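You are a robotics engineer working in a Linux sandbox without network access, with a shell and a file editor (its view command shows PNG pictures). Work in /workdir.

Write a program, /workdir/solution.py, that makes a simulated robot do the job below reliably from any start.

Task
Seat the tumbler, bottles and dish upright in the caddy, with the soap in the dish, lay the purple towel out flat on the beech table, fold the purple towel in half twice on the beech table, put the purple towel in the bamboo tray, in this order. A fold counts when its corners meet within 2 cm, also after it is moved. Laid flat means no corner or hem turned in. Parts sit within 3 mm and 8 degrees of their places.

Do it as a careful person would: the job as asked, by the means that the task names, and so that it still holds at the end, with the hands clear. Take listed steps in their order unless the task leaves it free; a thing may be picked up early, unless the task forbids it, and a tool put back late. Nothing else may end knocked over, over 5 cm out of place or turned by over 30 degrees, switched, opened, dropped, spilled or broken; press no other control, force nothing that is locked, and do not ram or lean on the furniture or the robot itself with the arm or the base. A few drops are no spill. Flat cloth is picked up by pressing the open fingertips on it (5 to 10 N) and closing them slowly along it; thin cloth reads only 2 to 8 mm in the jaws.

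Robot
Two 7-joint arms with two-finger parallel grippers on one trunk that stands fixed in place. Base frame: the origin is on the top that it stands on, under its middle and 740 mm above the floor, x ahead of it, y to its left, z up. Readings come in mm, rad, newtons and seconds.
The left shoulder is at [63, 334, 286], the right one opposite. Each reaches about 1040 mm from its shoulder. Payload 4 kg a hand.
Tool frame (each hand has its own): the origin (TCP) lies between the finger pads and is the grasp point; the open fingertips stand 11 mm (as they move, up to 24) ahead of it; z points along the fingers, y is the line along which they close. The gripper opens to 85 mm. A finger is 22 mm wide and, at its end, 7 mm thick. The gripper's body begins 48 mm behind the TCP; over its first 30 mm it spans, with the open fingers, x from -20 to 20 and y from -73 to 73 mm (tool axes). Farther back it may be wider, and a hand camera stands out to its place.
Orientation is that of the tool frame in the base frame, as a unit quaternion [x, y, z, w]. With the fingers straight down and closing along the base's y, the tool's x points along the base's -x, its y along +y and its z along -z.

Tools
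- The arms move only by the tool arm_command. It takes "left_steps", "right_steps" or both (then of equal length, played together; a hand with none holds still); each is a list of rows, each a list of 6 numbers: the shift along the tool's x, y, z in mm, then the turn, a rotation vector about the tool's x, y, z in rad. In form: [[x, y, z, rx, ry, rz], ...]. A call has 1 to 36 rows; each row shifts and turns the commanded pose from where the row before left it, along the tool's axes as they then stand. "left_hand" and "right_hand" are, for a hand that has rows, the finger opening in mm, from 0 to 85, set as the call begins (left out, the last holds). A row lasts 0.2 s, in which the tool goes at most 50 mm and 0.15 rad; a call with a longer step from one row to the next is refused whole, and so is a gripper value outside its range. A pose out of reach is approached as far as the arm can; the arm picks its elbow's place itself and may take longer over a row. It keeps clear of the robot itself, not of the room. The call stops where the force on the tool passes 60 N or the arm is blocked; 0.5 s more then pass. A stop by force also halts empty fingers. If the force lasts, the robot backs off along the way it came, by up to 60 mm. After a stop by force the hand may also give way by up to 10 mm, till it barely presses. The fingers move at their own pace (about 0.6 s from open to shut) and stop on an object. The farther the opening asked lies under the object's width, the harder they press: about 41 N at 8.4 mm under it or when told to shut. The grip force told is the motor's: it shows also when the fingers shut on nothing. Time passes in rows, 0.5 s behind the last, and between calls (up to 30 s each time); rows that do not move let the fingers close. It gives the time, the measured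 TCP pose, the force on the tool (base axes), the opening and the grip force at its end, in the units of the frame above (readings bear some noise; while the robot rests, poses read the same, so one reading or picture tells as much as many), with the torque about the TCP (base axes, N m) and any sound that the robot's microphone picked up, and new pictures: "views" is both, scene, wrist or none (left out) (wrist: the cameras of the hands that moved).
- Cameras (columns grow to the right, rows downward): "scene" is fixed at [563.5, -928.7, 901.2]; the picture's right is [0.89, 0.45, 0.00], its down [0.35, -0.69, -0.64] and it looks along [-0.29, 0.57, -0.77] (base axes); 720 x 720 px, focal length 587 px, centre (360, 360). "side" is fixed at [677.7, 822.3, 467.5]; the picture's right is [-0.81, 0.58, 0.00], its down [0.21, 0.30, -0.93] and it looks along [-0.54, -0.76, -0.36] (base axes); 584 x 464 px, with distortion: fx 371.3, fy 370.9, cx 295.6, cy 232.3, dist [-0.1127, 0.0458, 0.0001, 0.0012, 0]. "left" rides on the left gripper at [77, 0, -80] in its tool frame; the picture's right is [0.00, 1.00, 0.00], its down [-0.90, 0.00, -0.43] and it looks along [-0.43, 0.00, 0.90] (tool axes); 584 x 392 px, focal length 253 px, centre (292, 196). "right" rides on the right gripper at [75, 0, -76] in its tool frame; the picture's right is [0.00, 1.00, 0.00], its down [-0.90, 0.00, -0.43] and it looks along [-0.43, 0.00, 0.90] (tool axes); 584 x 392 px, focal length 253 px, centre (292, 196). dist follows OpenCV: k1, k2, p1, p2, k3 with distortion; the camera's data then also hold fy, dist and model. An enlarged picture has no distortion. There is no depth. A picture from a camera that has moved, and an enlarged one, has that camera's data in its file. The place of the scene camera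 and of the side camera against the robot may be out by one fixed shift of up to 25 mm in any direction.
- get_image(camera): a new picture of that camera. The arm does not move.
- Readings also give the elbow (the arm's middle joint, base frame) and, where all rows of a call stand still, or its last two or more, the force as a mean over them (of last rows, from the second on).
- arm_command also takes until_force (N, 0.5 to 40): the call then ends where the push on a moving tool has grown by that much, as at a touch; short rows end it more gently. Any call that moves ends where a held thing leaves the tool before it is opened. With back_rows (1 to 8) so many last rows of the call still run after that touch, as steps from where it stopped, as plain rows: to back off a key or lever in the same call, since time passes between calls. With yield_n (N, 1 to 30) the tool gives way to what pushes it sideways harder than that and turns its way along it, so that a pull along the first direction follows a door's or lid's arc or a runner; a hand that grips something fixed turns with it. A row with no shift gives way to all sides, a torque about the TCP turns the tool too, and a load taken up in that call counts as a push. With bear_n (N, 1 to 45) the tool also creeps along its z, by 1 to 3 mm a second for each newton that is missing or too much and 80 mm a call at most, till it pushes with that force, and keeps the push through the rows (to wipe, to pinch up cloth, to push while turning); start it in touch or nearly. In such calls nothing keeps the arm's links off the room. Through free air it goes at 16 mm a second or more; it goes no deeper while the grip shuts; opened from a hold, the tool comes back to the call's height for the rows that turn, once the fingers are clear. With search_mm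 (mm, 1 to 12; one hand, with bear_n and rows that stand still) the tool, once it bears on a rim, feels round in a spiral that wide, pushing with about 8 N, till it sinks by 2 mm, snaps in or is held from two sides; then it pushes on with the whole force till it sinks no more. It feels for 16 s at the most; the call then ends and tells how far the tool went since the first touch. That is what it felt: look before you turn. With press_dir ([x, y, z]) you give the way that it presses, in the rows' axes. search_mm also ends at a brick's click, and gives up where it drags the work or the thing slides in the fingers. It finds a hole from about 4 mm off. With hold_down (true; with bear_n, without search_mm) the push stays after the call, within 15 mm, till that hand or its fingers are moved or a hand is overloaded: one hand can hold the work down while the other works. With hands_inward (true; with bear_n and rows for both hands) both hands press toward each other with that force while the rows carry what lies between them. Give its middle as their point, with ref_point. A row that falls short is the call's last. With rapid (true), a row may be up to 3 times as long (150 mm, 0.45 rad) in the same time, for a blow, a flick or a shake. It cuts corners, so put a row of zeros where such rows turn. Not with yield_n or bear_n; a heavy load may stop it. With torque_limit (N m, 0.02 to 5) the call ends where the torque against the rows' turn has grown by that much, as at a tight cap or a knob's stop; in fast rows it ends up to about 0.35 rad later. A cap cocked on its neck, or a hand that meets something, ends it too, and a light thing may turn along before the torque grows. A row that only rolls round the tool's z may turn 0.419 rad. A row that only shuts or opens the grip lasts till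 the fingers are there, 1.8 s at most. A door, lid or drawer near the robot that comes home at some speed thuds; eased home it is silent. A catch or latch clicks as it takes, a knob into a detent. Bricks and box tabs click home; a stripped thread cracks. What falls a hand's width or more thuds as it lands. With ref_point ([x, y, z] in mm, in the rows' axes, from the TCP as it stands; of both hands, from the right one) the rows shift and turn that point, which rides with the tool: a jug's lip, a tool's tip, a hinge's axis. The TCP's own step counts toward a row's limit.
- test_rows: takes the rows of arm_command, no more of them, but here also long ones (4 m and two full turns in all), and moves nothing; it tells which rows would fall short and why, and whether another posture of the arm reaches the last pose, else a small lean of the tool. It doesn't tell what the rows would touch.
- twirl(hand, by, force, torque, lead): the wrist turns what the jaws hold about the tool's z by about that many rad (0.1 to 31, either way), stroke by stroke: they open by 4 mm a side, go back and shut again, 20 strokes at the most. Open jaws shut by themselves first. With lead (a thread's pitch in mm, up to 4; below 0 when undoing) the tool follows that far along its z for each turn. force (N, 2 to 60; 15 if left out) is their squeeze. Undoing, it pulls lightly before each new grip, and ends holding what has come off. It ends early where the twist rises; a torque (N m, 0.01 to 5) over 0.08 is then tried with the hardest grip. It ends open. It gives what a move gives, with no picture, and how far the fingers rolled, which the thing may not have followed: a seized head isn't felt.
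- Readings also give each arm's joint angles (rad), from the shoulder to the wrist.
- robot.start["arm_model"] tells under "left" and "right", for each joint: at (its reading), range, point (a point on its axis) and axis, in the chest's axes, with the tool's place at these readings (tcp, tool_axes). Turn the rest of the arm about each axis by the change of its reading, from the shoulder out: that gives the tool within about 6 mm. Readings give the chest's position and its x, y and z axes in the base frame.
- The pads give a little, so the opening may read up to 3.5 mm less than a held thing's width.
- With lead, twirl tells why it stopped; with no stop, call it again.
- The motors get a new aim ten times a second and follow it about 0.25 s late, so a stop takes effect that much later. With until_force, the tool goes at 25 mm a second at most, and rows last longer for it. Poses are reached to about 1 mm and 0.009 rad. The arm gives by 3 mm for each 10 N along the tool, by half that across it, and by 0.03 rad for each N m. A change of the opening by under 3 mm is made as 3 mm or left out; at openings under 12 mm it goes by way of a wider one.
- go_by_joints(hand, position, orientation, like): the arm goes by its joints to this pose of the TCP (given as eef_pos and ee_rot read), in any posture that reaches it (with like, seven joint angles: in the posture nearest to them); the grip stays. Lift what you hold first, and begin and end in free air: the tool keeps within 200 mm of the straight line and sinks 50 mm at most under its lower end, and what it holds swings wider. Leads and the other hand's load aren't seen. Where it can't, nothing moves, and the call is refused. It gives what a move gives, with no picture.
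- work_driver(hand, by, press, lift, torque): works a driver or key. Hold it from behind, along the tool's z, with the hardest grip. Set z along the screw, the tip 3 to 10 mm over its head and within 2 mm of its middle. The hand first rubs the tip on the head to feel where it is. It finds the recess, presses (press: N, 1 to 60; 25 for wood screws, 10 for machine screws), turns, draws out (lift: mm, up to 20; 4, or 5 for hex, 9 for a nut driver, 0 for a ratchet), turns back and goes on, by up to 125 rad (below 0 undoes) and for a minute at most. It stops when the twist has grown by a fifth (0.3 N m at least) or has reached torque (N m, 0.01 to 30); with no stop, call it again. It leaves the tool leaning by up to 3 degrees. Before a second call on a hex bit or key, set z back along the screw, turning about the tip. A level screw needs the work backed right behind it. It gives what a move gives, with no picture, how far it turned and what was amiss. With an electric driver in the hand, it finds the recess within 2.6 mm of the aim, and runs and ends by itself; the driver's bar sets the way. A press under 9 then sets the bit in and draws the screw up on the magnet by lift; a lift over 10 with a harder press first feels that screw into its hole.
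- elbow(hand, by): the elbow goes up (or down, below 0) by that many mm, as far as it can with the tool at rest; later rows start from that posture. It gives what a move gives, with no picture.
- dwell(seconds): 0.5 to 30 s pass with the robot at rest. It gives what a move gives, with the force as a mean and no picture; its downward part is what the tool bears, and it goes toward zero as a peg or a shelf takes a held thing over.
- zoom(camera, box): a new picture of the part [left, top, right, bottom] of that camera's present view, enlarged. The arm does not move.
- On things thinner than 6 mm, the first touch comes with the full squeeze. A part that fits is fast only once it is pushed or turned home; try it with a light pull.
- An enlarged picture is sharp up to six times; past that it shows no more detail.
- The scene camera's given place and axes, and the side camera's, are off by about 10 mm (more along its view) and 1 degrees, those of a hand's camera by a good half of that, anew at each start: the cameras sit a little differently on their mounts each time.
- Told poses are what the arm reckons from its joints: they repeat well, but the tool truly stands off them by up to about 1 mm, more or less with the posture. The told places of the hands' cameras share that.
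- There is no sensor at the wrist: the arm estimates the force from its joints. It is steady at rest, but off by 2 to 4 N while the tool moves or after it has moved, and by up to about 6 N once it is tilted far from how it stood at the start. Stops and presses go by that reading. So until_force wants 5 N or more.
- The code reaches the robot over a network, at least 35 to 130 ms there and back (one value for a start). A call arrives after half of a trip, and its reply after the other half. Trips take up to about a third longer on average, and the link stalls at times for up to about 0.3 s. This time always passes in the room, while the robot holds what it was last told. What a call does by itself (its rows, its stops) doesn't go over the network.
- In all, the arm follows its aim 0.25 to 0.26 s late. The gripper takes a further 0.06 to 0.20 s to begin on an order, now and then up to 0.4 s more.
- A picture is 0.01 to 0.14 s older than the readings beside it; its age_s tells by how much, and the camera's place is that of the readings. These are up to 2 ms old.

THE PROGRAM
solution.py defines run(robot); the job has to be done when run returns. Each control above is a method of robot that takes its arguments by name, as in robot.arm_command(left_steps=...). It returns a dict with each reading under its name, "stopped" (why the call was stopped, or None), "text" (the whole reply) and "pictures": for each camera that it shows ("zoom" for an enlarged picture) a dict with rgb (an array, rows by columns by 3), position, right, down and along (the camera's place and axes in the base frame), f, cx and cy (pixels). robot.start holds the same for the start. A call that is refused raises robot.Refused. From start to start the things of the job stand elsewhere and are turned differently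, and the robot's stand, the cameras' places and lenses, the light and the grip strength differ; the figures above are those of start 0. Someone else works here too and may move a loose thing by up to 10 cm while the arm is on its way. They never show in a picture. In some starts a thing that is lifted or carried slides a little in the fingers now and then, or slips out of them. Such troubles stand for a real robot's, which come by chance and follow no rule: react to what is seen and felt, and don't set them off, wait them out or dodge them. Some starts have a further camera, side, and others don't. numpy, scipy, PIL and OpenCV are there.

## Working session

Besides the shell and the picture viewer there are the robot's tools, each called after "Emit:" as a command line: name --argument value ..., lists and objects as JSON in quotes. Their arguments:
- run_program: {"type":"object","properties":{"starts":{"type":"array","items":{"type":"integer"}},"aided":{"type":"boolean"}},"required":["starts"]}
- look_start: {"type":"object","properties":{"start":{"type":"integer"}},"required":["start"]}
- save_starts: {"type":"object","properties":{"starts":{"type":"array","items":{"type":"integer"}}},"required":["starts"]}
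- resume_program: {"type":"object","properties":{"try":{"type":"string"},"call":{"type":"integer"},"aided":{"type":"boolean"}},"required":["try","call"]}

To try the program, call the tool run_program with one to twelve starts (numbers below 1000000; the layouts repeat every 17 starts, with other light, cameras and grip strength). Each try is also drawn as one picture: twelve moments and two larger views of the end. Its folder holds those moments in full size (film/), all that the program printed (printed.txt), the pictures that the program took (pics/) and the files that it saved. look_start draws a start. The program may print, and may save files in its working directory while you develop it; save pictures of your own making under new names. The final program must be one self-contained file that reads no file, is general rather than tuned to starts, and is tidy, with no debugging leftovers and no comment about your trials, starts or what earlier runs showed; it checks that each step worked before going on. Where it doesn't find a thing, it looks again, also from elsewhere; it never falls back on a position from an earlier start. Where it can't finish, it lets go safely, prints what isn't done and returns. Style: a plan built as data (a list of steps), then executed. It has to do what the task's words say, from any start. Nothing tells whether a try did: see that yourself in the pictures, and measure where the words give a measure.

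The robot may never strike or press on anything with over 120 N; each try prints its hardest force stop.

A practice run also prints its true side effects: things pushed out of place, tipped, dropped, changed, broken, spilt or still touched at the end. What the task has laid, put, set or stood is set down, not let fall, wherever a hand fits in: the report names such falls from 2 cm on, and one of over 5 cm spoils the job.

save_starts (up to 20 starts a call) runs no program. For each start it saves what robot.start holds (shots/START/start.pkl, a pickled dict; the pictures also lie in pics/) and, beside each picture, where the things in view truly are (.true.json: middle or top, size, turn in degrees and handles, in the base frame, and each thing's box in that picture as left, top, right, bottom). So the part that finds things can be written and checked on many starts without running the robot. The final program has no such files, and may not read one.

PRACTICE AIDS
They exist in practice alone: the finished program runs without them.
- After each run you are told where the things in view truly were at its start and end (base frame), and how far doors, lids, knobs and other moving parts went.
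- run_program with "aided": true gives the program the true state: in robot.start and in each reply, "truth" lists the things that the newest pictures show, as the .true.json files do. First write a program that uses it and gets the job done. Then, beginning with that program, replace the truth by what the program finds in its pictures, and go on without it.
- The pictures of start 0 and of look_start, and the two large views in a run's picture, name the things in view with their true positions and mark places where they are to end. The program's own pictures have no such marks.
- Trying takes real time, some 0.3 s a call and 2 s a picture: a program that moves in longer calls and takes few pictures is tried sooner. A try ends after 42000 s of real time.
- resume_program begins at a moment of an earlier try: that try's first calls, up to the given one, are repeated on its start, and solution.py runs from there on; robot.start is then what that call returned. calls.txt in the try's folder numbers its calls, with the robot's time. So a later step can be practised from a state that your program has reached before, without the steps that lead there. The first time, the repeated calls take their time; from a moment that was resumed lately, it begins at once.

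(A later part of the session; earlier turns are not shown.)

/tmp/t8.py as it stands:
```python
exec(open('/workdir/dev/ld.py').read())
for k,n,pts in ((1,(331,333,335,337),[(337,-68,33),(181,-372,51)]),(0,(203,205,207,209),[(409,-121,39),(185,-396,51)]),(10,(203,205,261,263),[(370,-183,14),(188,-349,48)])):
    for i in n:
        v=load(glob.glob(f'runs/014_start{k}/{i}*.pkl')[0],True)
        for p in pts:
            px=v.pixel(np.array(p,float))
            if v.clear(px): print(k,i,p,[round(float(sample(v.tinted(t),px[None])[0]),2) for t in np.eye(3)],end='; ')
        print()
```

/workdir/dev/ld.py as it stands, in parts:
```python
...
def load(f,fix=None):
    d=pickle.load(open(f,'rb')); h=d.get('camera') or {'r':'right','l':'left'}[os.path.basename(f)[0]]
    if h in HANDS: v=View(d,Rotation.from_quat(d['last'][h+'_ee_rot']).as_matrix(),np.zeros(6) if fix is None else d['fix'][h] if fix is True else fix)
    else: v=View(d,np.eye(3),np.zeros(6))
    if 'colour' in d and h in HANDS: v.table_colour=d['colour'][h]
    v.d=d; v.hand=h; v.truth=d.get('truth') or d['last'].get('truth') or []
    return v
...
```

```bash
cd /workdir; cat /tmp/f3.py; python3 /tmp/f3.py runs/02[2378]_start* 2>&1 | cut -c1-220
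```

```text
# one line per fold cycle: fold-1 offsets, fold-2 offsets, tray offsets
import sys,re,numpy as np
get=lambda l: np.array(eval(re.search(r'\(\[\[.*\]\]',l).group(0)[1:]),float)
f=lambda v:'(%3.0f,%3.0f)'%tuple(v[:2])
for run in sys.argv[1:]:
    L=open(run+'/log.txt').read().split('\n'); s=None; stage=0
    for k,l in enumerate(L+['RECT']):
        if l.startswith('RECT'):
            if stage: print(s)
            stage=0
            if '[[' in l: c=get(l); m=c.mean(0); o=np.argsort(np.arctan2(c[:,1]-m[1],c[:,0]-m[0]))
        elif l.startswith('FOLD1') and stage==0 and '[[' in l:
            c=get(l)[o]; stage=1; s=f"{run:12} F1 r{f(c[1]-c[0])} l{f(c[2]-c[3])}"
        elif l.startswith('FOLD2') and stage==1 and '[[' in l:
            c=get(l)[o]; stage=2; D=np.linalg.norm(c[:,None,:2]-c[:,:2],axis=2).max(); s+=f" | F2 21{f(c[1]-c[0])} 34{f(c[2]-c[3])} 41{f(c[3]-c[0])} {D:3.0f}"
        elif l.startswith('TRAY') and stage==2 and '[[' in l:
            c=get(l)[o]; stage=3; D=np.linalg.norm(c[:,None,:2]-c[:,:2],axis=2).max(); s+=f" | T 21{f(c[1]-c[0])} 34{f(c[2]-c[3])} 41{f(c[3]-c[0])} {D:3.0f}"
runs/022_start17 F1 r( -5, -6) l( -9,-12) | F2 21( -4, -8) 34(  0,-17) 41(  0,  2)  17 | T 21(  0, -4) 34( -3,-15) 41(  2, 10)  15
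runs/022_start19 F1 r(  5,-10) l(-20,-21) | F2 21(  5, -8) 34(-15,-17) 41( 15,  8)  23 | T 21(  2, -2) 34(-10,-19) 41( 11, 15)  21
runs/022_start20 F1 r(  5, -5) l( -6, -9) | F2 21(  6, -7) 34( -2,-17) 41( -5,  7)  18 | T 21(  6, -4) 34(  0,-18) 41( -7, 15)  23
runs/022_start22 F1 r(-10, 10) l( -2, -6) | F2 21( -9,  8) 34( -1,-26) 41(-12, 28)  30
runs/023_start23 F1 r( 18,-13) l(-11,-19)
runs/023_start24 F1 r( -1,-12) l( -3,-17) | F2 21( -2, -7) 34(  0,-19) 41( -1, 12)  19 | T 21(  0, -2) 34(  5,-22) 41( -4, 19)  23
runs/023_start24 F1 r(  3, -6) l(  3,-11) | F2 21(  4, -7) 34( -4,-16) 41(  1,  6)  16 | T 21(  7, -2) 34( -2,-13) 41(  1, 11)  14
runs/023_start25 F1 r(  1, -9) l( -7,-12)
runs/023_start26 F1 r( -4, -6) l( -6, -8) | F2 21( -5, -3) 34( -8,-21) 41(  0, 16)  22 | T 21( -5,  1) 34( -6,-16) 41( -1, 15)  17
runs/023_start26 F1 r(  7,-13) l( -2,-22)
runs/023_start27 F1 r( -3,-10) l( -3,-19)
runs/023_start28 F1 r(  2,-10) l( -3,-17) | F2 21(  3,-10) 34(  0,-14) 41( -1,  3)  14 | T 21(  3, -2) 34(  3,-17) 41( -1, 13)  17
runs/027_start18 F1 r( -8,-15) l(-10,-20)
runs/027_start41 F1 r( 10,-10) l( 16,-12) | F2 21(  6,-11) 34(  4,-22) 41( -1, 12)  24
runs/027_start42 F1 r( -5,-10) l( -7,-17)
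runs/027_start43 F1 r( -4,-11) l( -6,-15) | F2 21( -2, -9) 34( -4,-19) 41(  0,  9)  19 | T 21( -1, -2) 34( -1,-19) 41( -1, 15)  19
runs/028_start12 F1 r(  1, -3) l( -1, -9) | F2 21(  2, -5) 34(  3, -9) 41( -8,-17)  26 | T 21( -5,-13) 34( 13,-10) 41(-19,-25)  36
runs/028_start13 F1 r( -8, -2) l( -3, -4) | F2 21(-10, -2) 34( -2,-26) 41(-14, 20)  26 | T 21( -8, -5) 34(  2,-25) 41(-12, 19)  25
runs/028_start14 F1 r(  3,-11) l( -4,-16) | F2 21(  3, -8) 34(  2,-16) 41(  6,-29)  46
runs/028_start15 F1 r(  6, -8) l( -5,-14) | F2 21(  6, -8) 34(  1,-10) 41( -4, -9)  19 | T 21(  3, -4) 34(  2,-16) 41( -6,  1)  16
runs/028_start16 F1 r( -2, -3) l( -3, -4) | F2 21( -2, -4) 34( -1,-29) 41( -2, 16)  29 | T 21( -4,  2) 34(  3,-32) 41( -7, 27)  32
runs/028_start5 F1 r( -5, -5) l(-10, -5) | F2 21( -4, -6) 34(-12,-23) 41(  6,  3)  26 | T 21(-10,  7) 34( -4,-20) 41( -6, 12)  20
```

```bash
cd /workdir; grep -n -i -E "lens|calib|fix|colour|^RECT|^FOLD|^TRAY|far " runs/028_start16/log.txt | cut -c1-260 | head -30; cat dev/dbg.py; cat dev/x25.py | sed -n 40,140p
```

```text
1:001_calibrate t7 L[417, 113, 290]w85.3F2 R[315, -536, 291]w85.3F1 ([[408,-120,3],[247,-200,3],[180,-142,14],[431,-62,5]],0.25)  
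2:002_calibrate PIC right
3:003_calibrate PIC left
4:004_calibrate t10 L[312, 79, 297]w85.3F3 R[278, -476, 296]w85.3F2 ([[408,-120,3],[247,-200,3],[180,-142,14],[431,-62,5]],0.25)  
5:005_calibrate PIC right
6:006_calibrate PIC left
7:007_calibrate t12 L[349, 124, 296]w85.3F1 R[306, -425, 296]w85.3F3 ([[408,-120,3],[247,-200,3],[180,-142,14],[431,-62,5]],0.25)  
8:008_calibrate PIC right
9:009_calibrate PIC left
10:010_calibrate t16 L[335, 14, 290]w85.3F1 R[374, -419, 291]w85.3F1 ([[408,-120,3],[247,-200,3],[180,-142,14],[431,-62,5]],0.25)  
11:011_calibrate PIC right
12:012_calibrate PIC left
89:RECT False (array([299. , -61.3]), array([ 1., -0.]), array([502.6, 296.4])) 141702 ([[538, -209, 3], [49, -199, 3], [76, 85, 3], [551, 83, 3]], 0.97)
104:RECT False (array([373.8, -73.1]), array([1. , 0.1]), array([442.1, 297.9])) 126409 ([[592, -207, -69], [169, -233, 3], [149, 63, 5], [605, 83, -53]], 0.9)
115:RECT True (array([310.7, -61.1]), array([ 1., -0.]), array([502.3, 298.6])) 147781 ([[559, -212, 3], [65, -208, 3], [65, 88, 5], [561, 83, 6]], 1.0)
125:   # far [ 283.5 -204. ] [278.7  92.4] shifts [ -8.5 -11.9   0. ] [-15.3  -0.3   0. ]
145:FOLD1 True ([[286, -207, 15], [288, -204, 3], [284, 90, 3], [281, 86, 12]], 0.52) [4, 5, 297] [np.float64(0.5), np.float64(6.4)]
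155:   # far [ 531.  -207.1] [ 285.9 -209.9] shifts [-0.5  3.1  0. ] [-3.8  6.5  0. ]
171:FOLD2 False ([[284, -206, 11], [286, -202, 3], [284, -186, 23], [283, -215, 18]], 0.29) [4, 29, 20] [np.float64(28.8)]
200:TRAY False ([[251, 188, 17], [255, 186, 9], [248, 213, 30], [251, 181, 23]], 0.25) [4, 32, 28] [np.float64(32.7)]

# ======== development overlay
import sys, time, pickle, traceback
np.set_printoptions(precision=1, suppress=True, linewidth=200)
LOG = open('log.txt', 'w'); T0 = time.time(); COUNT = [0]
def log(*a): print(*a, file=LOG, flush=True)
def truth(arms, name): return [t for t in arms.state.get('truth') or [] if name in t['name']]
def own(arms):
    t = [t for t in truth(arms, 'towel') if 'own_corners' in t]
    return (np.array(t[0]['own_corners']).astype(int).tolist(), t[0]['lies_open']) if t else ''
def callers():
    f = sys._getframe(2); out = []
    while f and f.f_code.co_name != 'run':
        if f.f_code.co_name not in ('move', 'call', 'grip', 'view', 'carry', '<dictcomp>', '<listcomp>', '<lambda>'): out.append(f.f_code.co_name)
        f = f.f_back
    return out[::-1]
_call = Arms.call
def call(self, name, **k):
    r = _call(self, name, **k); COUNT[0] += 1; who = callers(); self.tag = f"{COUNT[0]:03d}_" + '_'.join(who[-2:])
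    if name in ('get_image', 'zoom'):
        p = list(r['pictures'].values())[0]
        pickle.dump(dict(p, camera=k['camera'], fix={h: l.fix for h, l in self.lenses.items()}, colour=self.table_colour, truth=r.get('truth'), last={k: v for k, v in self.state.items() if k not in ('pictures', 'arm_model')}), open(self.tag + '.pkl', 'wb'))
        cv2.imwrite(self.tag + '.png', p['rgb'][:, :, ::-1]); log(self.tag, 'PIC', k['camera'])
    else:
        hs = [h for h in HANDS if h + '_steps' in k or k.get('hand') == h]
        log(self.tag, f"t{r['time']:.0f}", *[f"{h[0].upper()}{self.position(h).round().astype(int).tolist()}w{self.opening(h):.1f}F{length(self.force(h)):.0f}" for h in hs],
            str(own(self)).replace(' ', '') if SHOW_TOWEL[0] else '', ('STOP ' + r['stopped'][:90]) if r.get('stopped') else '', r.get('sound') or '')
    return r
Arms.call = call
SHOW_TOWEL = [True]
def box(c, s, yaw): return np.array(c[:2]) + np.array([[i * s[0] / 2, j * s[1] / 2] for i in (-1, 1) for j in (-1, 1)]) @ turn([0, 0, yaw])[:2, :2].T
def true_lane(arms):
    c, r = truth(arms, 'caddy')[0], truth(arms, 'tray')[0]
    return box(c['centre'], c['size'], c['yaw'])[:, 1].max(), box(r['top'], (200, 300), r['yaw'])[:, 1].min(), r
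for n in ('open_up', 'drape', 'draw_back'): named(n)
def gaps(arms):
    if not own(arms): return [0, 0, 0]
    c = np.array(own(arms)[0], float); d = lambda i, j: int(round(length(c[i, :2] - c[j, :2])))
    return [d(0, 1), d(2, 3), max(d(0, 2), d(0, 3), d(1, 2), d(1, 3))]
def setup(robot):
    arms = Arms(robot); ARMS[:] = [arms]; w = TowelWork(arms); cd = truth(arms, 'caddy')[0]
    return arms, w, Thing(CADDY, np.r_[cd['centre'][:2], 6.], turn((0, 0, cd['yaw'] + 90)))
class Enough(BaseException): pass
ORDER = {}
LIMIT, LAST = [720], ['']
def checked(name, tag):
    f = getattr(TowelWork, name)
    def g(self):
        ok = f(self); t = gaps(self.arms)
        if tag == 'RECT': log(tag, ok, self.outline().rectangle(), int(self.outline().area), own(self.arms)); return ok
        seen = [round(length(c[:, None] - c).max(), 1) for c in self.corners.values()]
        log(tag, ok, own(self.arms), t, seen)
        if LAST[0] == tag: print(tag, ok, t[:2] if tag == 'FOLD1' else max(t), *seen, end='; ')
        return ok
    setattr(TowelWork, name, g)
for n, tag in (('is_flat', 'RECT'), ('is_halved', 'FOLD1'), ('is_quartered', 'FOLD2'), ('is_in_tray', 'TRAY')): checked(n, tag)
_open = TowelWork.open_up
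def open_up(self, outline):
    if self.arms.state['time'] > LIMIT[0]: raise Enough
    return _open(self, outline)
TowelWork.open_up = open_up
_plan = make_plan
def make_plan(arms):
    ARMS[:] = [arms]
    def wrapped(step):
        def act():
            if arms.state['time'] > LIMIT[0] + 250: raise Enough
            SHOW_TOWEL[0] = 'towel' in step.name; log('STEP', step.name, round(arms.state['time']))
            LAST[0] = {'half': 'FOLD1', 'again': 'FOLD2', 'tray': 'TRAY'}.get(step.name.split()[-1])
            if step.name == 'find the tray': print('caddy done at', round(arms.state['time']))
            step.act()
        return step._replace(act=act)
    return [wrapped(s) for s in _plan(arms)]
_run = run
def run(robot):
    try: _run(robot); print('t', round(ARMS[0].state['time']))
    except Enough: print('out of time')
    except Exception as t: log('FAIL', traceback.format_exc()); print('failed', str(t)[:80])
```

```bash
cd /workdir; cat dev/p1_core.py
```

```text
"""Fills the bathroom caddy, then spreads the towel, folds it twice and puts it in the tray.

Lengths are in mm and angles in degrees, in the robot's base frame.
"""
from collections import Counter, namedtuple
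from contextlib import suppress
from copy import copy
from functools import partial
from itertools import combinations, product

import cv2
import numpy as np
from scipy import ndimage
from scipy.optimize import least_squares
from scipy.spatial.transform import Rotation

LEFT, RIGHT = 'left', 'right'
HANDS = (LEFT, RIGHT)
OTHER = {LEFT: RIGHT, RIGHT: LEFT}
SIDE = {LEFT: 1, RIGHT: -1}
SHOULDER = {LEFT: np.array([60., 330., 286.]), RIGHT: np.array([60., -330., 286.])}
UPPER_ARM, FOREARM, WRIST_TO_TCP = 420.8, 314.3, 309.5
WIDE_OPEN = 85
TABLE_FRONT = 570.
TOOL_DOWN = np.diag([-1., 1., -1.])
X, Y, UP = np.eye(3)
CUBE = np.array(list(product((-1., 1.), repeat=3)))


class Trouble(Exception):
    """A step did not work as it should."""


class Slip(Trouble):
    """What a hand held has left it."""


# ---------------------------------------------------------------- geometry

def wrap(angle):
    return (angle + 180) % 360 - 180


def direction(angle):
    return np.array([np.cos(np.radians(angle)), np.sin(np.radians(angle))])


def bearing(vector):
    return np.degrees(np.arctan2(vector[1], vector[0]))


def length(vector):
    return np.linalg.norm(vector, axis=-1)


def unit(vector):
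    return vector / np.maximum(length(vector), 1e-9)[..., None]


def across(vector):
    """The plane vector turned a quarter turn to the left."""
    return np.stack([-vector[..., 1], vector[..., 0]], axis=-1)


def cross(a, b):
    return a[..., 0] * b[..., 1] - a[..., 1] * b[..., 0]


def turn(vector):
    return Rotation.from_rotvec(vector, degrees=True).as_matrix()


def tool_axes(yaw, lean=(0., 0.)):
    return turn([lean[1], -lean[0], 0]) @ turn([0, 0, yaw]) @ TOOL_DOWN


class Pose(namedtuple('Pose', 'position yaw lean', defaults=[(0., 0.)])):
    """A tool pose. The hand camera looks the way of `yaw`; the fingers point down,
    tipped toward the plane vector `lean` by that vector's length in degrees."""

    @property
    def axes(self):
        return tool_axes(self.yaw, self.lean)


def offset(pose, shift):
    return pose._replace(position=pose.position + shift)


def pose_of(position, axes):
    lean = np.degrees(np.arccos(np.clip(-axes[2, 2], -1, 1))) * direction(bearing(axes[:, 2]))
    upright = turn([lean[1], -lean[0], 0]).T @ axes
    return Pose(np.array(position, float), bearing(-upright[:, 0]), lean)


def finger_reach(opening):
    """How far the fingertips stand ahead of the TCP."""
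    return np.sqrt(3266 - (opening / 2 - 5.5) ** 2) - 32.9


def heading(hand, position):
    return bearing(np.asarray(position[:2]) - SHOULDER[hand][:2])


def wrist_twist(hand, position, yaw):
    """About the last joint's angle; the joint cannot pass half a turn."""
    return wrap(yaw - heading(hand, position) - 180)


def between(hand, first, last, count):
    """Evenly spaced poses from one to another, with the wrist turning the way that it can."""
    ends = [[*p.position, heading(hand, p.position) + 180 + wrist_twist(hand, p.position, p.yaw), *p.lean] for p in (first, last)]
    return [Pose(q[:3], q[3], q[4:]) for q in np.linspace(*ends, count)]


def easier_yaw(hand, position, yaw):
    """Of the two yaws with the same closing line, the one that twists the wrist less."""
    return min((yaw, yaw + 180), key=lambda y: abs(wrist_twist(hand, position, y)))


def elbow_and_wrist(hand, position, axes):
    """Where these joints are with the elbow up."""
    wrist = position - WRIST_TO_TCP * axes[:, 2] - SHOULDER[hand]
    span = np.clip(length(wrist), 110, 734)
    slope = (np.arctan2(length(wrist[:2]), wrist[2])
             - np.arccos((UPPER_ARM ** 2 + span ** 2 - FOREARM ** 2) / (2 * UPPER_ARM * span)))
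    return SHOULDER[hand] + UPPER_ARM * np.r_[np.sin(slope) * unit(wrist[:2]), np.cos(slope)], SHOULDER[hand] + wrist


def last_joint(hand, pose):
    """The last joint's angle, also for a leaning tool."""
    elbow, wrist = elbow_and_wrist(hand, pose.position, pose.axes)
    return bearing((wrist - elbow) @ pose.axes)


def reach_margin(hand, position, axes):
    """Positive where the arm takes this pose with ease and its elbow stays over the table."""
    elbow, wrist = elbow_and_wrist(hand, position, axes)
    span, radius = length(wrist - SHOULDER[hand]), length((wrist - SHOULDER[hand])[:2])
    bend = np.degrees(np.arccos(np.clip(unit(wrist - elbow) @ axes[:, 2], -1, 1)))
    return min(span - 265, 705 - span, 3 * (110 - bend), elbow[0] + 80, radius - 70)


def balls(start, end, radius):
    """A rod as a row of balls (x, y, z, radius)."""
    count = int(length(np.subtract(end, start)) / radius) + 2
    return np.column_stack([np.linspace(start, end, count), np.full(count, float(radius))])


def gap(these, those):
    return np.min(length(these[:, None, :3] - those[:, :3]) - these[:, None, 3] - those[:, 3])


HAND_BODY = np.vstack([
    balls((0, 0, -310), (0, 0, -115), 46),      # wrist
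    balls((0, -50, -70), (0, 50, -70), 22),     # knuckles
    balls((-45, 0, -85), (-45, 0, -115), 20),   # cable box
    balls((45, 0, -110), (80, 0, -88), 19),     # camera
    balls((62, -32, -152), (62, 32, -152), 24)])
HAND_SHAPE = np.vstack([HAND_BODY, balls((0, 0, -50), (0, 0, 10), 16)])
TRUNK_SHAPE = np.vstack([
    balls((0, 0, 0), (0, 0, 900), 18), balls((0, 0, 0), (0, 0, 30), 46), balls((-90, 0, 108), (45, 0, 108), 26),
    *[balls(shoulder * (1, 1, 0), shoulder, 52) for shoulder in SHOULDER.values()]])


def hand_shape(position, axes):
    return np.column_stack([position + HAND_SHAPE[:, :3] @ axes.T, HAND_SHAPE[:, 3]])


def arm_shape(hand, position, axes):
    elbow, wrist = elbow_and_wrist(hand, position, axes)
    return np.vstack([balls(SHOULDER[hand], elbow, 50), balls(elbow, wrist, 46), hand_shape(position, axes)])


def arms_gap(poses):
    return gap(*(arm_shape(hand, poses[hand].position, poses[hand].axes) for hand in HANDS))


# ---------------------------------------------------------------- the arms

class Arms:
    """Motion and readings."""

    def __init__(self, robot):
        self.robot = robot
        self.state = dict(robot.start)
        self.lenses = {hand: self._lens(hand) for hand in HANDS}
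        self.table_colour = {hand: np.zeros(3) for hand in HANDS}
        self.obstacles = TRUNK_SHAPE

    def call(self, name, **arguments):
        try:
            reply = getattr(self.robot, name)(**arguments)
        except self.robot.Refused as refusal:
            raise Trouble(f'{name} was refused: {refusal}') from refusal
        self.state.update(reply)
        return reply

    def position(self, hand):
        return np.array(self.state[f'{hand}_eef_pos'], float)

    def axes(self, hand):
        return Rotation.from_quat(self.state[f'{hand}_ee_rot']).as_matrix()

    def pose(self, hand):
        return pose_of(self.position(hand), self.axes(hand))

    def poses(self):
        return {hand: self.pose(hand) for hand in HANDS}

    def opening(self, hand):
        return self.state[f'{hand}_opening']

    def force(self, hand):
        return np.array(self.state[f'{hand}_contact_force'], float)

    def reachable(self, hand, point, yaw, along=None, lean=(0., 0.), ahead=0.):
        """The pose with the point so far ahead of the TCP, and the least further lean (along a line) that it needs."""
        lines = [direction(heading(hand, point)), direction(0)] if along is None else [along]
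        for tip, line in product(sorted(range(-45, 76, 3), key=abs), lines):
            axes = tool_axes(yaw, lean + tip * line)
            position = np.asarray(point, float) - ahead * axes[:, 2]
            if reach_margin(hand, position, axes) > 0 and gap(hand_shape(position, axes), self.obstacles) > 10:
                return Pose(position, yaw, lean + tip * line)
        raise Trouble(f'the {hand} hand cannot reach {np.round(point)}')

    def shifted(self, hand, shift):
        pose = self.pose(hand)
        return self.reachable(hand, pose.position + shift, pose.yaw, lean=pose.lean)

    def at_height(self, hand, height):
        pose = self.pose(hand)
        return self.reachable(hand, (*pose.position[:2], height), pose.yaw)

    def in_the_open(self, hand, height):
        """The pose at this height over the hand, brought out from between the arms' bases and off the other hand."""
        x, _, z = self.position(hand)
        return self.shifted(hand, (max(250 - x, 0), 60 * SIDE[hand] * (arms_gap(self.poses()) < 80), height - z))

    def _waypoints(self, hand, poses):
        """The present pose and the given ones as vectors, each yaw wound into the wrist's range."""
        here = self.pose(hand)
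        joint = -SIDE[hand] * np.degrees(self.state[f'{hand}_joint angles'][6])
        twists = [joint + wrap(wrist_twist(hand, here.position, here.yaw) - joint)]
        for previous, pose in zip([here] + poses, poses):
            twist = wrist_twist(hand, pose.position, pose.yaw)
            if abs(wrap(pose.yaw - previous.yaw)) < 1:
                twist = twists[-1] + wrap(twist - twists[-1])
            twists.append(twist)
        return np.array([[*pose.position, heading(hand, pose.position) + 180 + twist, *pose.lean]
                         for pose, twist in zip([here] + poses, twists)])

    def _check_way(self, tracks):
        """Refuses a move that would bring a hand against an obstacle, or the arms against each other."""
        gaps = []
        for moment in zip(*tracks.values()):
            poses = self.poses() | dict(zip(tracks, moment))
            gaps.append([arms_gap(poses)] + [gap(hand_shape(p.position, p.axes), self.obstacles) for p in moment])
        if np.any(np.min(gaps, axis=0) < np.minimum(gaps[0], 0) - 2):
            raise Trouble('the way is not clear')

    def raise_elbow(self, hand):
        """Brings an elbow that has wandered back to where the clearance checks take it to be."""
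        elbow, _ = elbow_and_wrist(hand, self.position(hand), self.axes(hand))
        if length(elbow - self.state[f'{hand}_elbow']) > 90:
            self.call('elbow', hand=hand, by=float(elbow[2] - self.state[f'{hand}_elbow'][2] + 10))

    def move(self, paths, step=45., swing=8., openings=None, rest=0, **options):
        """Takes each hand through its poses. Returns whether a touch that was asked for ended the move."""
        paths = {hand: path if isinstance(path, list) else [path] for hand, path in paths.items()}
        points = {hand: self._waypoints(hand, path) for hand, path in paths.items()}
        legs = np.array([np.diff(p, axis=0) for p in points.values()])
        counts = np.ceil(np.maximum(length(legs[..., :3]) / step, 1.03 * length(legs[..., 3:]) / swing).max(axis=0))
        times = np.concatenate([[0]] + [i + np.arange(1, n + 1) / n for i, n in enumerate(np.maximum(counts, 1))])
        tracks, rows = {}, {}
        for hand, p in points.items():
            line = np.array([np.interp(times, np.arange(len(p)), column) for column in p.T]).T
            track = tracks[hand] = [Pose(q[:3], q[3], q[4:]) for q in line]
            rows[hand] = [[*(a.axes.T @ (b.position - a.position)), *Rotation.from_matrix(a.axes.T @ b.axes).as_rotvec()]
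                          for a, b in zip(track, track[1:])] + [[0.] * 6] * rest
        self._check_way(tracks)
        options.update({f'{hand}_hand': float(np.clip(width, 0, WIDE_OPEN)) for hand, width in (openings or {}).items()})
        for first in range(0, len(times) - 1 + rest, 36):
            part = {f'{hand}_steps': np.array(r[first:first + 36]).tolist() for hand, r in rows.items()}
            stopped = self.call('arm_command', **part, **options)['stopped']
            if stopped and 'left the tool' in stopped:
                raise Slip(stopped)
            if stopped and 'until_force' in options:
                return True
            if stopped:
                raise Trouble(stopped)
        for hand, p in points.items():
            if length(self.position(hand) - p[-1, :3]) > 20:
                raise Trouble(f'the {hand} hand fell short of {np.round(p[-1, :3])}')
            if p[-1, 2] > 200:
                self.raise_elbow(hand)
        return False

    def straighten(self, hand):
        """Brings an arm that hangs free back into its usual posture if its joints have wandered from that."""
        joints, here = np.array(self.state[f'{hand}_joint angles']), self.pose(hand)
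        flipped = joints[5] < 0 or abs(joints[4]) > 2.2
        if flipped:
            here = Pose(np.r_[here.position[:2], max(here.position[2], 320.)], heading(hand, here.position) + 180)
            joints[4:] = 0., 1.5, 0.
        if flipped or abs(joints[2]) > 0.85:
            elbow, wrist = elbow_and_wrist(hand, here.position, here.axes)
            upper, fore = unit(elbow - SHOULDER[hand]), unit(wrist - elbow)
            facing = heading(hand, wrist)
            joints[:4] = -SIDE[hand] * np.radians(facing), np.arcsin(upper[:2] @ direction(facing)), 0., np.arccos(upper @ fore)
            self.call('go_by_joints', hand=hand, position=here.position.tolist(),
                      orientation=Rotation.from_matrix(here.axes).as_quat().tolist(), like=joints.tolist())

    def grip(self, openings, rows=1, **options):
        for hand, width in openings.items():
            options.update({f'{hand}_hand': float(np.clip(width, 0, WIDE_OPEN)), f'{hand}_steps': [[0.] * 6] * rows})
        return self.call('arm_command', **options)

    def view(self, hand, points=None):
        """A picture from a hand's camera, enlarged to the given points if there are any."""
        if points is None:
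            picture = self.call('get_image', camera=hand)['pictures'][hand]
        else:
            lens = self.lenses[hand]
            pixels = np.clip(lens.pixel((points - self.position(hand)) @ self.axes(hand)), 0, lens.size)
            half = lens.size / 2 * np.clip(np.max((np.ptp(pixels, axis=0) + 16) / lens.size), 0.2, 1)
            middle = np.clip((pixels.min(axis=0) + pixels.max(axis=0)) / 2, half, lens.size - half)
            box = np.round(np.r_[middle - half, middle + half]).astype(int).tolist()
            picture = self.call('zoom', camera=hand, box=box)['pictures']['zoom']
        return View(picture, self.axes(hand), self.lenses[hand].fix, self.table_colour[hand])

    def _lens(self, hand):
        """The first view of a hand's camera, put into the tool's frame."""
        picture, axes = dict(self.state['pictures'][hand]), self.axes(hand)
        picture['position'] = picture['position'] - self.position(hand)
        picture.update({key: np.dot(picture[key], axes) for key in ('position', 'right', 'down', 'along')})
        return View(picture, np.eye(3), np.zeros(6))

    def calibrate(self, centres):
        """Turns each hand about its camera, and finds from the views how the camera sits on its mount."""
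        views = {hand: [] for hand in centres}
        for hand in centres:
            self.straighten(hand)
        for spin, tip in ((-85, 0), (0, 20), (0, -20), (85, 0)):
            poses = {}
            for hand, centre in centres.items():
                yaw = heading(hand, centre) + 180 + SIDE[hand] * spin
                lean = tip * across(direction(yaw)) - 8 * direction(yaw)
                poses[hand] = Pose(centre - tool_axes(yaw, lean) @ self.lenses[hand].origin, yaw, lean)
            self.move(poses, openings={hand: WIDE_OPEN for hand in centres}, rest=1)
            for hand in centres:
                views[hand].append(self.view(hand))
        for hand, centre in centres.items():
            self.lenses[hand].refit(align(views[hand], centre[:2]))
            self.table_colour[hand] = table_colour(views[hand], centre[:2])

    def is_calibrated(self):
        return all(0 < length(lens.fix[:3]) < 40 and length(lens.fix[3:]) < 4 for lens in self.lenses.values())

    def lift_clear(self):
        for hand in HANDS:
            with suppress(Trouble):
                self.move({hand: offset(self.pose(hand), max(0, 300 - self.position(hand)[2]) * UP)})


# ---------------------------------------------------------------- pictures

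class View:
    """A picture with its camera; `fix` is the camera's shift and turn on its mount."""

    def __init__(self, picture, mount, fix, table=(0., 0., 0.)):
        self.table_colour, self._tinted = table, {}
        self.rgb = np.asarray(picture['rgb'])
        self.focal = float(picture['f'])
        self.centre = np.array([picture['cx'], picture['cy']], float) - 0.5
        self.size = np.array(self.rgb.shape[1::-1])
        self.mount = mount
        self.hidden = np.zeros(self.rgb.shape[:2], np.uint8)
        self.told_origin = np.array(picture['position'], float)
        told = np.array([picture['right'], picture['down'], picture['along']], float).T
        self.told_axes = Rotation.from_matrix(told).as_matrix()
        self.refit(fix)

    def refit(self, fix):
        self.fix = fix
        self.origin = self.told_origin + self.mount @ fix[:3]
        self.axes = turn(self.mount @ fix[3:]) @ self.told_axes

    def pixel(self, points):
        local = (np.asarray(points) - self.origin) @ self.axes
        return self.centre + self.focal * local[..., :2] / np.maximum(local[..., 2:], 1.)

    def ray(self, pixels):
        flat = (np.asarray(pixels, float) - self.centre) / self.focal
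        return unit(flat @ self.axes[:, :2].T + self.axes[:, 2])

    def on_plane(self, pixels, height):
        ray = self.ray(pixels)
        return self.origin + ray * ((height - self.origin[2]) / np.minimum(ray[..., 2], -0.05))[..., None]

    def logs(self, blur=0.8):
        """The logarithms of red, green and blue."""
        return np.moveaxis(np.log(cv2.GaussianBlur(self.rgb.astype(np.float32), (0, 0), blur) + 8), 2, 0)

    def tinted(self, tint):
        """The weighted sum of the colours' logarithms, less that of the table."""
        if tuple(tint) not in self._tinted:
            self._tinted[tuple(tint)] = np.float32(np.tensordot(tint, self.logs(), 1) - np.dot(tint, self.table_colour))
        return self._tinted[tuple(tint)]

    def without(self, shapes):
        """This view, less what lies behind some convex shapes, each given by its points."""
        view = copy(self)
        view.hidden = self.hidden.copy()
        for points in shapes:
            cv2.fillConvexPoly(view.hidden, cv2.convexHull(np.int32(np.clip(self.pixel(points), -9999, 9999))), 1)
        return view

    def clear(self, pixels, margin=3):
        """Which pixels lie in the picture and are not hidden, as by the camera's own open fingers."""
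        column, row = np.moveaxis(np.clip(pixels, 0, self.size - 1).astype(int), -1, 0)
        inside = np.all((pixels >= margin) & (pixels < self.size - margin), axis=-1) & (self.hidden[row, column] == 0)
        in_tool = self.ray(pixels) @ self.mount
        ahead, aside = -in_tool[..., 0] / in_tool[..., 2], np.abs(in_tool[..., 1] / in_tool[..., 2])
        return inside & (ahead < np.where(aside < 0.36, 1.25, 0.66))


def sample(image, pixels):
    pixels = np.asarray(pixels)
    return ndimage.map_coordinates(image, [pixels[..., 1], pixels[..., 0]], order=1, mode='nearest')


def lifted(points, height):
    """Plane points as points in space at the given height."""
    points = np.asarray(points, float)
    return np.concatenate([points, np.full(points.shape[:-1] + (1,), float(height))], axis=-1)


def table_colour(views, middle):
    """The logarithms of red, green and blue on the table, which is most of what is bright round a spot."""
    spots = lifted(middle + np.stack(np.meshgrid(*[np.arange(-210, 211, 10)] * 2), axis=-1), 0)
    logs = np.hstack([[sample(log, pixels[view.clear(pixels)]) for log in view.logs()]
                      for view, pixels in ((view, view.pixel(spots)) for view in views)])
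    return np.median(logs[:, logs[0] > np.median(logs[0])], axis=1)


def align(views, middle):
    """The camera's shift and turn on its mount that make views from one spot agree; the views take it on."""
    xs, ys = np.arange(middle[0] - 260, TABLE_FRONT + 20, 1.5), middle[1] + np.arange(-260, 260, 1.5)
    grid = lifted(np.stack(np.meshgrid(xs, ys), axis=-1), 8)
    greys = [view.logs(0.6).mean(axis=0) for view in views]
    clear = [ndimage.binary_erosion(view.clear(view.pixel(grid)), iterations=12)[::3, ::3] for view in views]
    usual = np.array([5, 5, 5, 0.5, 0.5, 0.5])

    def mismatch(fix, blur):
        plans = []
        for view, grey in zip(views, greys):
            view.refit(fix * usual)
            plan = cv2.remap(grey, view.pixel(grid).astype(np.float32), None, cv2.INTER_CUBIC, None, cv2.BORDER_REPLICATE)
            plans.append((cv2.GaussianBlur(plan, (0, 0), blur) - cv2.GaussianBlur(plan, (0, 0), 2.5 * blur))[::3, ::3])
        return np.concatenate([40 * (plans[i] - plans[j])[clear[i] & clear[j]]
                               for i, j in combinations(range(len(views)), 2)] + [fix])

    fix = np.zeros(6)
    for blur in (6, 6, 6, 3, 3, 3, 1.5, 1.5, 1.2, 1.2):
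        errors = mismatch(fix, blur)
        slopes = np.column_stack([(mismatch(fix + step, blur) - errors) / 0.1 for step in 0.1 * np.eye(6)])
        weights = 1 / np.sqrt(1 + errors ** 2)
        fix -= np.linalg.lstsq(slopes * weights[:, None], errors * weights, rcond=None)[0]
    for view in views:
        view.refit(fix * usual)
    return fix * usual
```

```bash
cd /workdir; grep -n -E "^FIRST_FOLD|^SECOND_FOLD" dev/old/*.py runs/02[2378]_start*/solution.py 2>/dev/null | cut -c1-200 | awk -F: '!s[$3]++'; ls runs/028_start16 | head -5; cat /tmp/f4.py; sed -n 116,172p runs/028_start16/log.txt | cut -c1-230
```

```text
dev/old/p3_x21.py:210:FIRST_FOLD = Fold(1, (1, 2), (0, 3), 60, 22., (16, -16), 62., (0.96, 0.85, 0.9, 0.8, 0.8, 1), 2.5)
dev/old/p3_x21.py:211:SECOND_FOLD = Fold(2, (2, 3), (1, 0), STACK_OPENING, 28., (28, -16), 77., (0.96, 0.92, 0.9, 0.93, 0.97, 1), 0.)
dev/old/p3_x22.py:234:FIRST_FOLD = Fold(1, (1, 2), (0, 3), 60, ((22, 16), (22, -16)), ((65, 7), (54, -21)), (0.96, 0.85, 0.9, 0.8, 0.8, 1))
dev/old/p3_x22.py:235:SECOND_FOLD = Fold(2, (2, 3), (1, 0), STACK_OPENING, ((28, 28), (28, -16)), ((77, 34), (77, -11)), (0.96, 0.92, 0.9, 0.93, 0.97, 1))
dev/old/p3_x23.py:235:FIRST_FOLD = Fold(1, (1, 2), (0, 3), 60, ((22, 16), (22, -16)), ((61, 3), (58, -21)), (0.96, 0.85, 0.9, 0.8, 0.8, 1))
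dev/old/p3_x23.py:236:SECOND_FOLD = Fold(2, (2, 3), (1, 0), STACK_OPENING, ((28, 28), (28, -16)), ((73.5, 34), (73.5, -9)), (0.96, 0.92, 0.9, 0.93, 0.97, 1))
dev/old/p3_x25.py:245:FIRST_FOLD = Fold(1, (1, 2), (0, 3), 60, ((22, 16), (22, -16)), ((61, -2.5), (58, -21.5)), (0.96, 0.85, 0.9, 0.8, 0.8, 1))
runs/028_start12/solution.py:1477:FIRST_FOLD = Fold(1, (1, 2), (0, 3), 60, 0, ((24.5, 16), (24.5, -16)), ((68, 5), (60, -18)), (0.96, 0.85, 0.9, 0.8, 0.8, 1))
runs/028_start12/solution.py:1478:SECOND_FOLD = Fold(2, (2, 3), (1, 0), 80, 36, ((28, 28), (28, -16)), ((73.5, 34), (73.5, -9)), (0.96, 0.92, 0.9, 0.93, 0.97, 1))
002_calibrate.pkl
002_calibrate.png
003_calibrate.pkl
003_calibrate.png
005_calibrate.pkl
# fold-1 pinch details per hand
import sys,re,numpy as np
get=lambda l: np.array(eval(re.search(r'\(\[\[.*\]\]',l).group(0)[1:]),float)
def hands(l):
    return {m[0]:(np.array(eval(m[1]),float),float(m[2]),int(m[3])) for m in re.findall(r'([LR])(\[.*?\])w([\d.]+)F(\d+)',l)}
f=lambda v:'('+','.join('%3.0f'%x for x in v)+')'
for run in sys.argv[1:]:
    L=open(run+'/log.txt').read().split('\n')
    for k,l in enumerate(L):
        if l.startswith('RECT True') and '[[' in l:
            c=get(l); m=c.mean(0); o=np.argsort(np.arctan2(c[:,1]-m[1],c[:,0]-m[0]))
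            e=[j for j in range(k+1,len(L)) if L[j].startswith(('FOLD1','RECT'))]
            if not e or not L[e[0]].startswith('FOLD1') or '[[' not in L[e[0]]: continue
            S=L[k:e[0]]; P=[x for x in S if 'take_pinch' in x]; T=[x for x in S if 'fold_over_take' in x]; O=[x for x in S if 'brush_open' in x and 'PIC' not in x]; D=[x for x in S if '_fold_over t' in x]
            if len(P)<3 or not D or len(O)<4: continue
            F=get(L[e[0]])[o]
            for h,i,j in (('R',1,0),('L',2,3)):
                a,b,t,d=hands(P[1])[h],hands(P[2])[h],hands(T[0])[h],hands(D[0])[h]
                print(run[5:].replace('start','').ljust(7),h,'n',len(P),'z',a[0][2],'F',a[2],'corner-tcp',f((get(P[1])[o][i]-a[0])[:2]),'shut',f(get(P[2])[o][i]-b[0]),'w %4.1f %4.1f'%(b[1],t[1]),'F%2d'%b[2],'laid',f(get(D[0])[o][i]-d[0]),'open',f(get(O[1])[o][i]-d[0]),'end',f(F[i]-d[0])[:8],'res',f((F[i]-F[j])[:2]))
STEP fold 1 214
101_take_park_both t217 L[401, 252, 330]w0.0F2 R[399, -429, 329]w85.3F1 ([[559,-212,3],[65,-208,3],[65,88,5],[561,83,6]],1.0)  
102_take_pinch t222 L[535, 68, 26]w59.9F1 R[538, -195, 25]w60.5F1 ([[559,-212,3],[65,-208,3],[65,88,5],[561,83,6]],1.0)  
103_take_pinch t222 L[535, 69, 21]w60.5F4 R[537, -195, 21]w60.5F5 ([[558,-212,3],[65,-208,3],[65,88,5],[561,83,6]],1.0)  
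104_take_pinch t228 L[535, 68, 26]w6.5F9 R[537, -194, 27]w5.1F8 ([[538,-210,2],[92,-211,3],[90,86,5],[537,82,20]],0.93)  
105_fold_over_take t232 L[546, 77, 205]w5.9F2 R[548, -186, 202]w5.1F1 ([[549,-202,178],[289,-205,3],[284,91,5],[548,91,198]],0.57)  
106_fold_lengthwise_fold_over PIC left
107_fold_lengthwise_fold_over PIC right
   # track [-11.9  -5.5   0.6] [33 30] 1.00
   # far [ 283.5 -204. ] [278.7  92.4] shifts [ -8.5 -11.9   0. ] [-15.3  -0.3   0. ]
108_fold_lengthwise_fold_over t235 L[342, 76, 46]w5.9F5 R[350, -193, 46]w5.1F5 ([[351,-209,22],[288,-205,3],[284,91,5],[344,90,39]],0.51)  
109_fold_over_brush_open t238 L[342, 75, 46]w59.9F3 R[349, -192, 47]w59.9F2 ([[334,-202,44],[288,-204,3],[284,90,5],[321,85,45]],0.51)  
110_fold_over_brush_open t239 L[376, 78, 80]w59.9F1 R[383, -196, 81]w59.9F1 ([[286,-207,15],[288,-204,3],[284,90,3],[281,87,12]],0.52)  
111_LOOK_side PIC side
112_fold_over_brush_open t240 L[376, 78, 80]w0.0F1 R[383, -196, 81]w0.0F1 ([[286,-207,15],[288,-204,3],[284,90,3],[281,87,12]],0.52)  
113_fold_over_brush_open t245 L[256, 76, 42]w0.0F2 R[266, -191, 42]w0.0F1 ([[286,-207,15],[288,-204,3],[284,90,3],[281,86,12]],0.52)  
114_LOOK_side PIC side
115_brush_open_rise t248 L[255, 135, 260]w0.0F1 R[266, -250, 260]w0.0F2 ([[286,-207,15],[288,-204,3],[284,90,3],[281,86,12]],0.52)  
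116_outline_survey t250 L[400, 253, 330]w0.0F2 R[424, -33, 369]w84.8F2 ([[286,-207,15],[288,-204,3],[284,90,3],[281,86,12]],0.52)  
117_outline_survey PIC right
   # oblong [245.2 296.8 246.  301.5] [-1.5] 2.72 [2.4 3.2 1.2 3.8]
118_corners_meet_look_at_corner t253 L[400, 252, 330]w0.0F2 R[290, -272, 220]w84.8F1 ([[286,-207,15],[288,-204,3],[284,90,3],[281,86,12]],0.52)  
119_corners_meet_look_at_corner PIC right
   # spread [1.  4.5] [[1.0, 4.0]]
   # corner 0 [ 286.  -210.6] [ 286.9 -206. ]
120_corners_meet_look_at_corner t255 L[400, 253, 330]w0.0F2 R[285, 30, 221]w84.8F2 ([[286,-207,15],[288,-204,3],[284,90,3],[281,86,12]],0.52)  
121_corners_meet_look_at_corner PIC right
   # spread [6.3 1. ] [[0.0, 2.5], [4.0, -0.5]]
   # corner 3 [281.   90.9] [282.1  84.7]
FOLD1 True ([[286, -207, 15], [288, -204, 3], [284, 90, 3], [281, 86, 12]], 0.52) [4, 5, 297] [np.float64(0.5), np.float64(6.4)]
STEP fold 2 255
122_take_park_both t259 L[400, 253, 330]w0.0F2 R[400, -428, 330]w84.8F1 ([[286,-207,15],[288,-204,3],[284,90,3],[281,86,12]],0.52)  
123_take_pinch t263 L[298, 66, 30]w79.9F1 R[499, 66, 28]w79.9F1 ([[286,-207,15],[288,-204,3],[284,90,3],[281,86,12]],0.52)  
124_take_pinch t264 L[298, 66, 24]w79.9F2 R[499, 65, 20]w79.9F2 ([[286,-207,15],[288,-204,3],[284,90,3],[281,86,12]],0.52)  
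125_take_pinch t266 L[300, 24, 30]w8.9F18 R[502, 27, 29]w9.2F14 ([[285,-207,14],[287,-203,3],[289,23,6],[286,25,21]],0.43)  
126_fold_over_take t269 L[297, -55, 113]w8.1F2 R[495, -52, 113]w7.6F2 ([[285,-205,14],[286,-202,3],[284,-53,90],[282,-53,105]],0.31)  
127_fold_across_fold_over PIC left
128_fold_across_fold_over PIC right
   # track [-0.1  4.6 -1. ] [29 20] 1.00
   # far [ 531.  -207.1] [ 285.9 -209.9] shifts [-0.5  3.1  0. ] [-3.8  6.5  0. ]
129_fold_across_fold_over t271 L[295, -135, 56]w8.1F2 R[497, -134, 56]w7.6F2 ([[285,-205,14],[286,-202,3],[283,-134,33],[281,-134,48]],0.28)  
130_fold_over_brush_open t272 L[295, -136, 56]w59.9F1 R[497, -134, 56]w59.9F1 ([[285,-205,14],[286,-202,3],[281,-122,29],[281,-118,40]],0.28)  
131_fold_over_brush_open t274 L[294, -103, 94]w59.9F2 R[497, -100, 97]w59.9F2 ([[285,-205,14],[286,-202,3],[281,-122,29],[281,-118,40]],0.28)  
132_LOOK_side PIC side
133_fold_over_brush_open t275 L[294, -103, 94]w0.0F2 R[497, -101, 97]w0.0F2 ([[285,-205,14],[286,-202,3],[281,-122,29],[281,-118,40]],0.28)  
134_fold_over_brush_open t279 L[296, -220, 52]w0.0F1 R[498, -219, 57]w0.0F3 ([[284,-206,11],[286,-202,3],[284,-186,23],[283,-215,18]],0.29)  
135_LOOK_side PIC side
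136_brush_open_rise t281 L[296, -160, 260]w0.0F2 R[498, -279, 261]w0.0F1 ([[284,-206,11],[286,-202,3],[284,-186,23],[283,-215,18]],0.29)  
137_outline_survey t285 L[399, 253, 331]w0.0F1 R[397, -90, 369]w84.8F1 ([[284,-206,11],[286,-202,3],[284,-186,23],[283,-215,18]],0.29)  
138_outline_survey PIC right
   # oblong [249.9 150.  245.  168.3] [-5.3] 3.63 [5.4 4.3 4.3 3.4]
139_corners_meet_look_at_corner t287 L[400, 252, 330]w0.0F1 R[284, -280, 223]w84.8F2 ([[284,-206,11],[286,-202,3],[284,-186,23],[283,-215,18]],0.29)  
140_corners_meet_look_at_corner PIC right
   # spread [ 0.6 31.9] [[2.0, 4.0], [2.5, 3.5], [3.5, 3.0]]
   # corner 0 [ 280.6 -217.9] [ 281.3 -186. ]
FOLD2 False ([[284, -206, 11], [286, -202, 3], [284, -186, 23], [283, -215, 18]], 0.29) [4, 29, 20] [np.float64(28.8)]
STEP tray 287
```

```bash
cd /workdir; cat dev/head27.py | head -5; cat dev/mk.py; cat /tmp/dry/t8.py; python3 - <<'E'
import pickle,numpy as np
d=pickle.load(open('runs/028_start16/117_outline_survey.pkl','rb'))
print({h:np.round(v,3).tolist() for h,v in d['fix'].items()}, {h:np.round(np.array(v,float),3).tolist() for h,v in d['colour'].items()})
E
sed -n 118,124p runs/028_start16/calls.txt | cut -c1-150; grep -n "^FIX" dev/head27.py dev/x27.py
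```

```text
ARMS = []
KINDS = {'caddy': CADDY, 'tumbler': TUMBLER, 'bottle': BOTTLE, 'dish': DISH, 'soap': SOAP}
def show(a):
    if isinstance(a, Thing):
# python3 dev/mk.py xNN start... : builds solution.py, with ORDER = variant index by caddy position
import sys,json,glob
src=''.join(open('/workdir/dev/'+f+'.py').read() for f in ('p1_core','p2a_see','p2_caddy','p3_towel','p4_plan','dbg',sys.argv[1]))
O={}
for i,k in enumerate(sys.argv[2:]):
    c=[t for t in json.load(open(glob.glob(f'/workdir/shots/{int(k)%17}/pics/*scene.true.json')[0]))['things'] if 'caddy' in t['name']][0]
    O[tuple(int(x) for x in c['centre'][:2])]=i
open('/workdir/solution.py','w').write(src.replace('ORDER = {}','ORDER = '+repr(O)))
import warnings; warnings.simplefilter("ignore")
import sys; sys.path[:0]=['/workdir','/workdir/dev']
import fake, solution as S, numpy as np, builtins
S.pickle=type('P',(),{'dump':staticmethod(lambda *a:0)}); S.cv2.imwrite=lambda *a:0; S.open=lambda *a:builtins.open('/dev/null','wb')
fake.Robot.zoom=lambda s,camera,box: dict(s.st,pictures={'zoom':s.get_image(camera)['pictures'][camera]})
S.own=lambda a:([[280,192,15],[278,198,9],[279,209,31],[281,191,23]],.27); S.zoomed=lambda *a:0
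r=fake.Robot(7); a=S.Arms(r); a.move({"left":S.Pose(np.array([276,125,237.]),270),"right":S.Pose(np.array([400,-450,330.]),180)})
S.run(r)
{'left': [5.534, 3.193, -4.852, 0.644, -0.502, -0.064], 'right': [5.4, -4.245, -13.533, 0.461, -0.553, -0.647]} {'left': [5.393, 5.269, 5.106], 'right': [5.469, 5.414, 5.309]}
118 252.8 s arm_command
119 252.9 s zoom
120 255.4 s arm_command
121 255.4 s zoom
122 258.7 s arm_command
123 262.8 s arm_command
124 263.8 s arm_command
dev/head27.py:65:FIX={'left': [2.231, -0.399, 1.458, 0.653, 0.479, 0.03], 'right': [3.638, -1.273, 5.652, 0.226, 0.042, -0.17]}
dev/x27.py:65:FIX={'left': [2.231, -0.399, 1.458, 0.653, 0.479, 0.03], 'right': [3.638, -1.273, 5.652, 0.226, 0.042, -0.17]}
```

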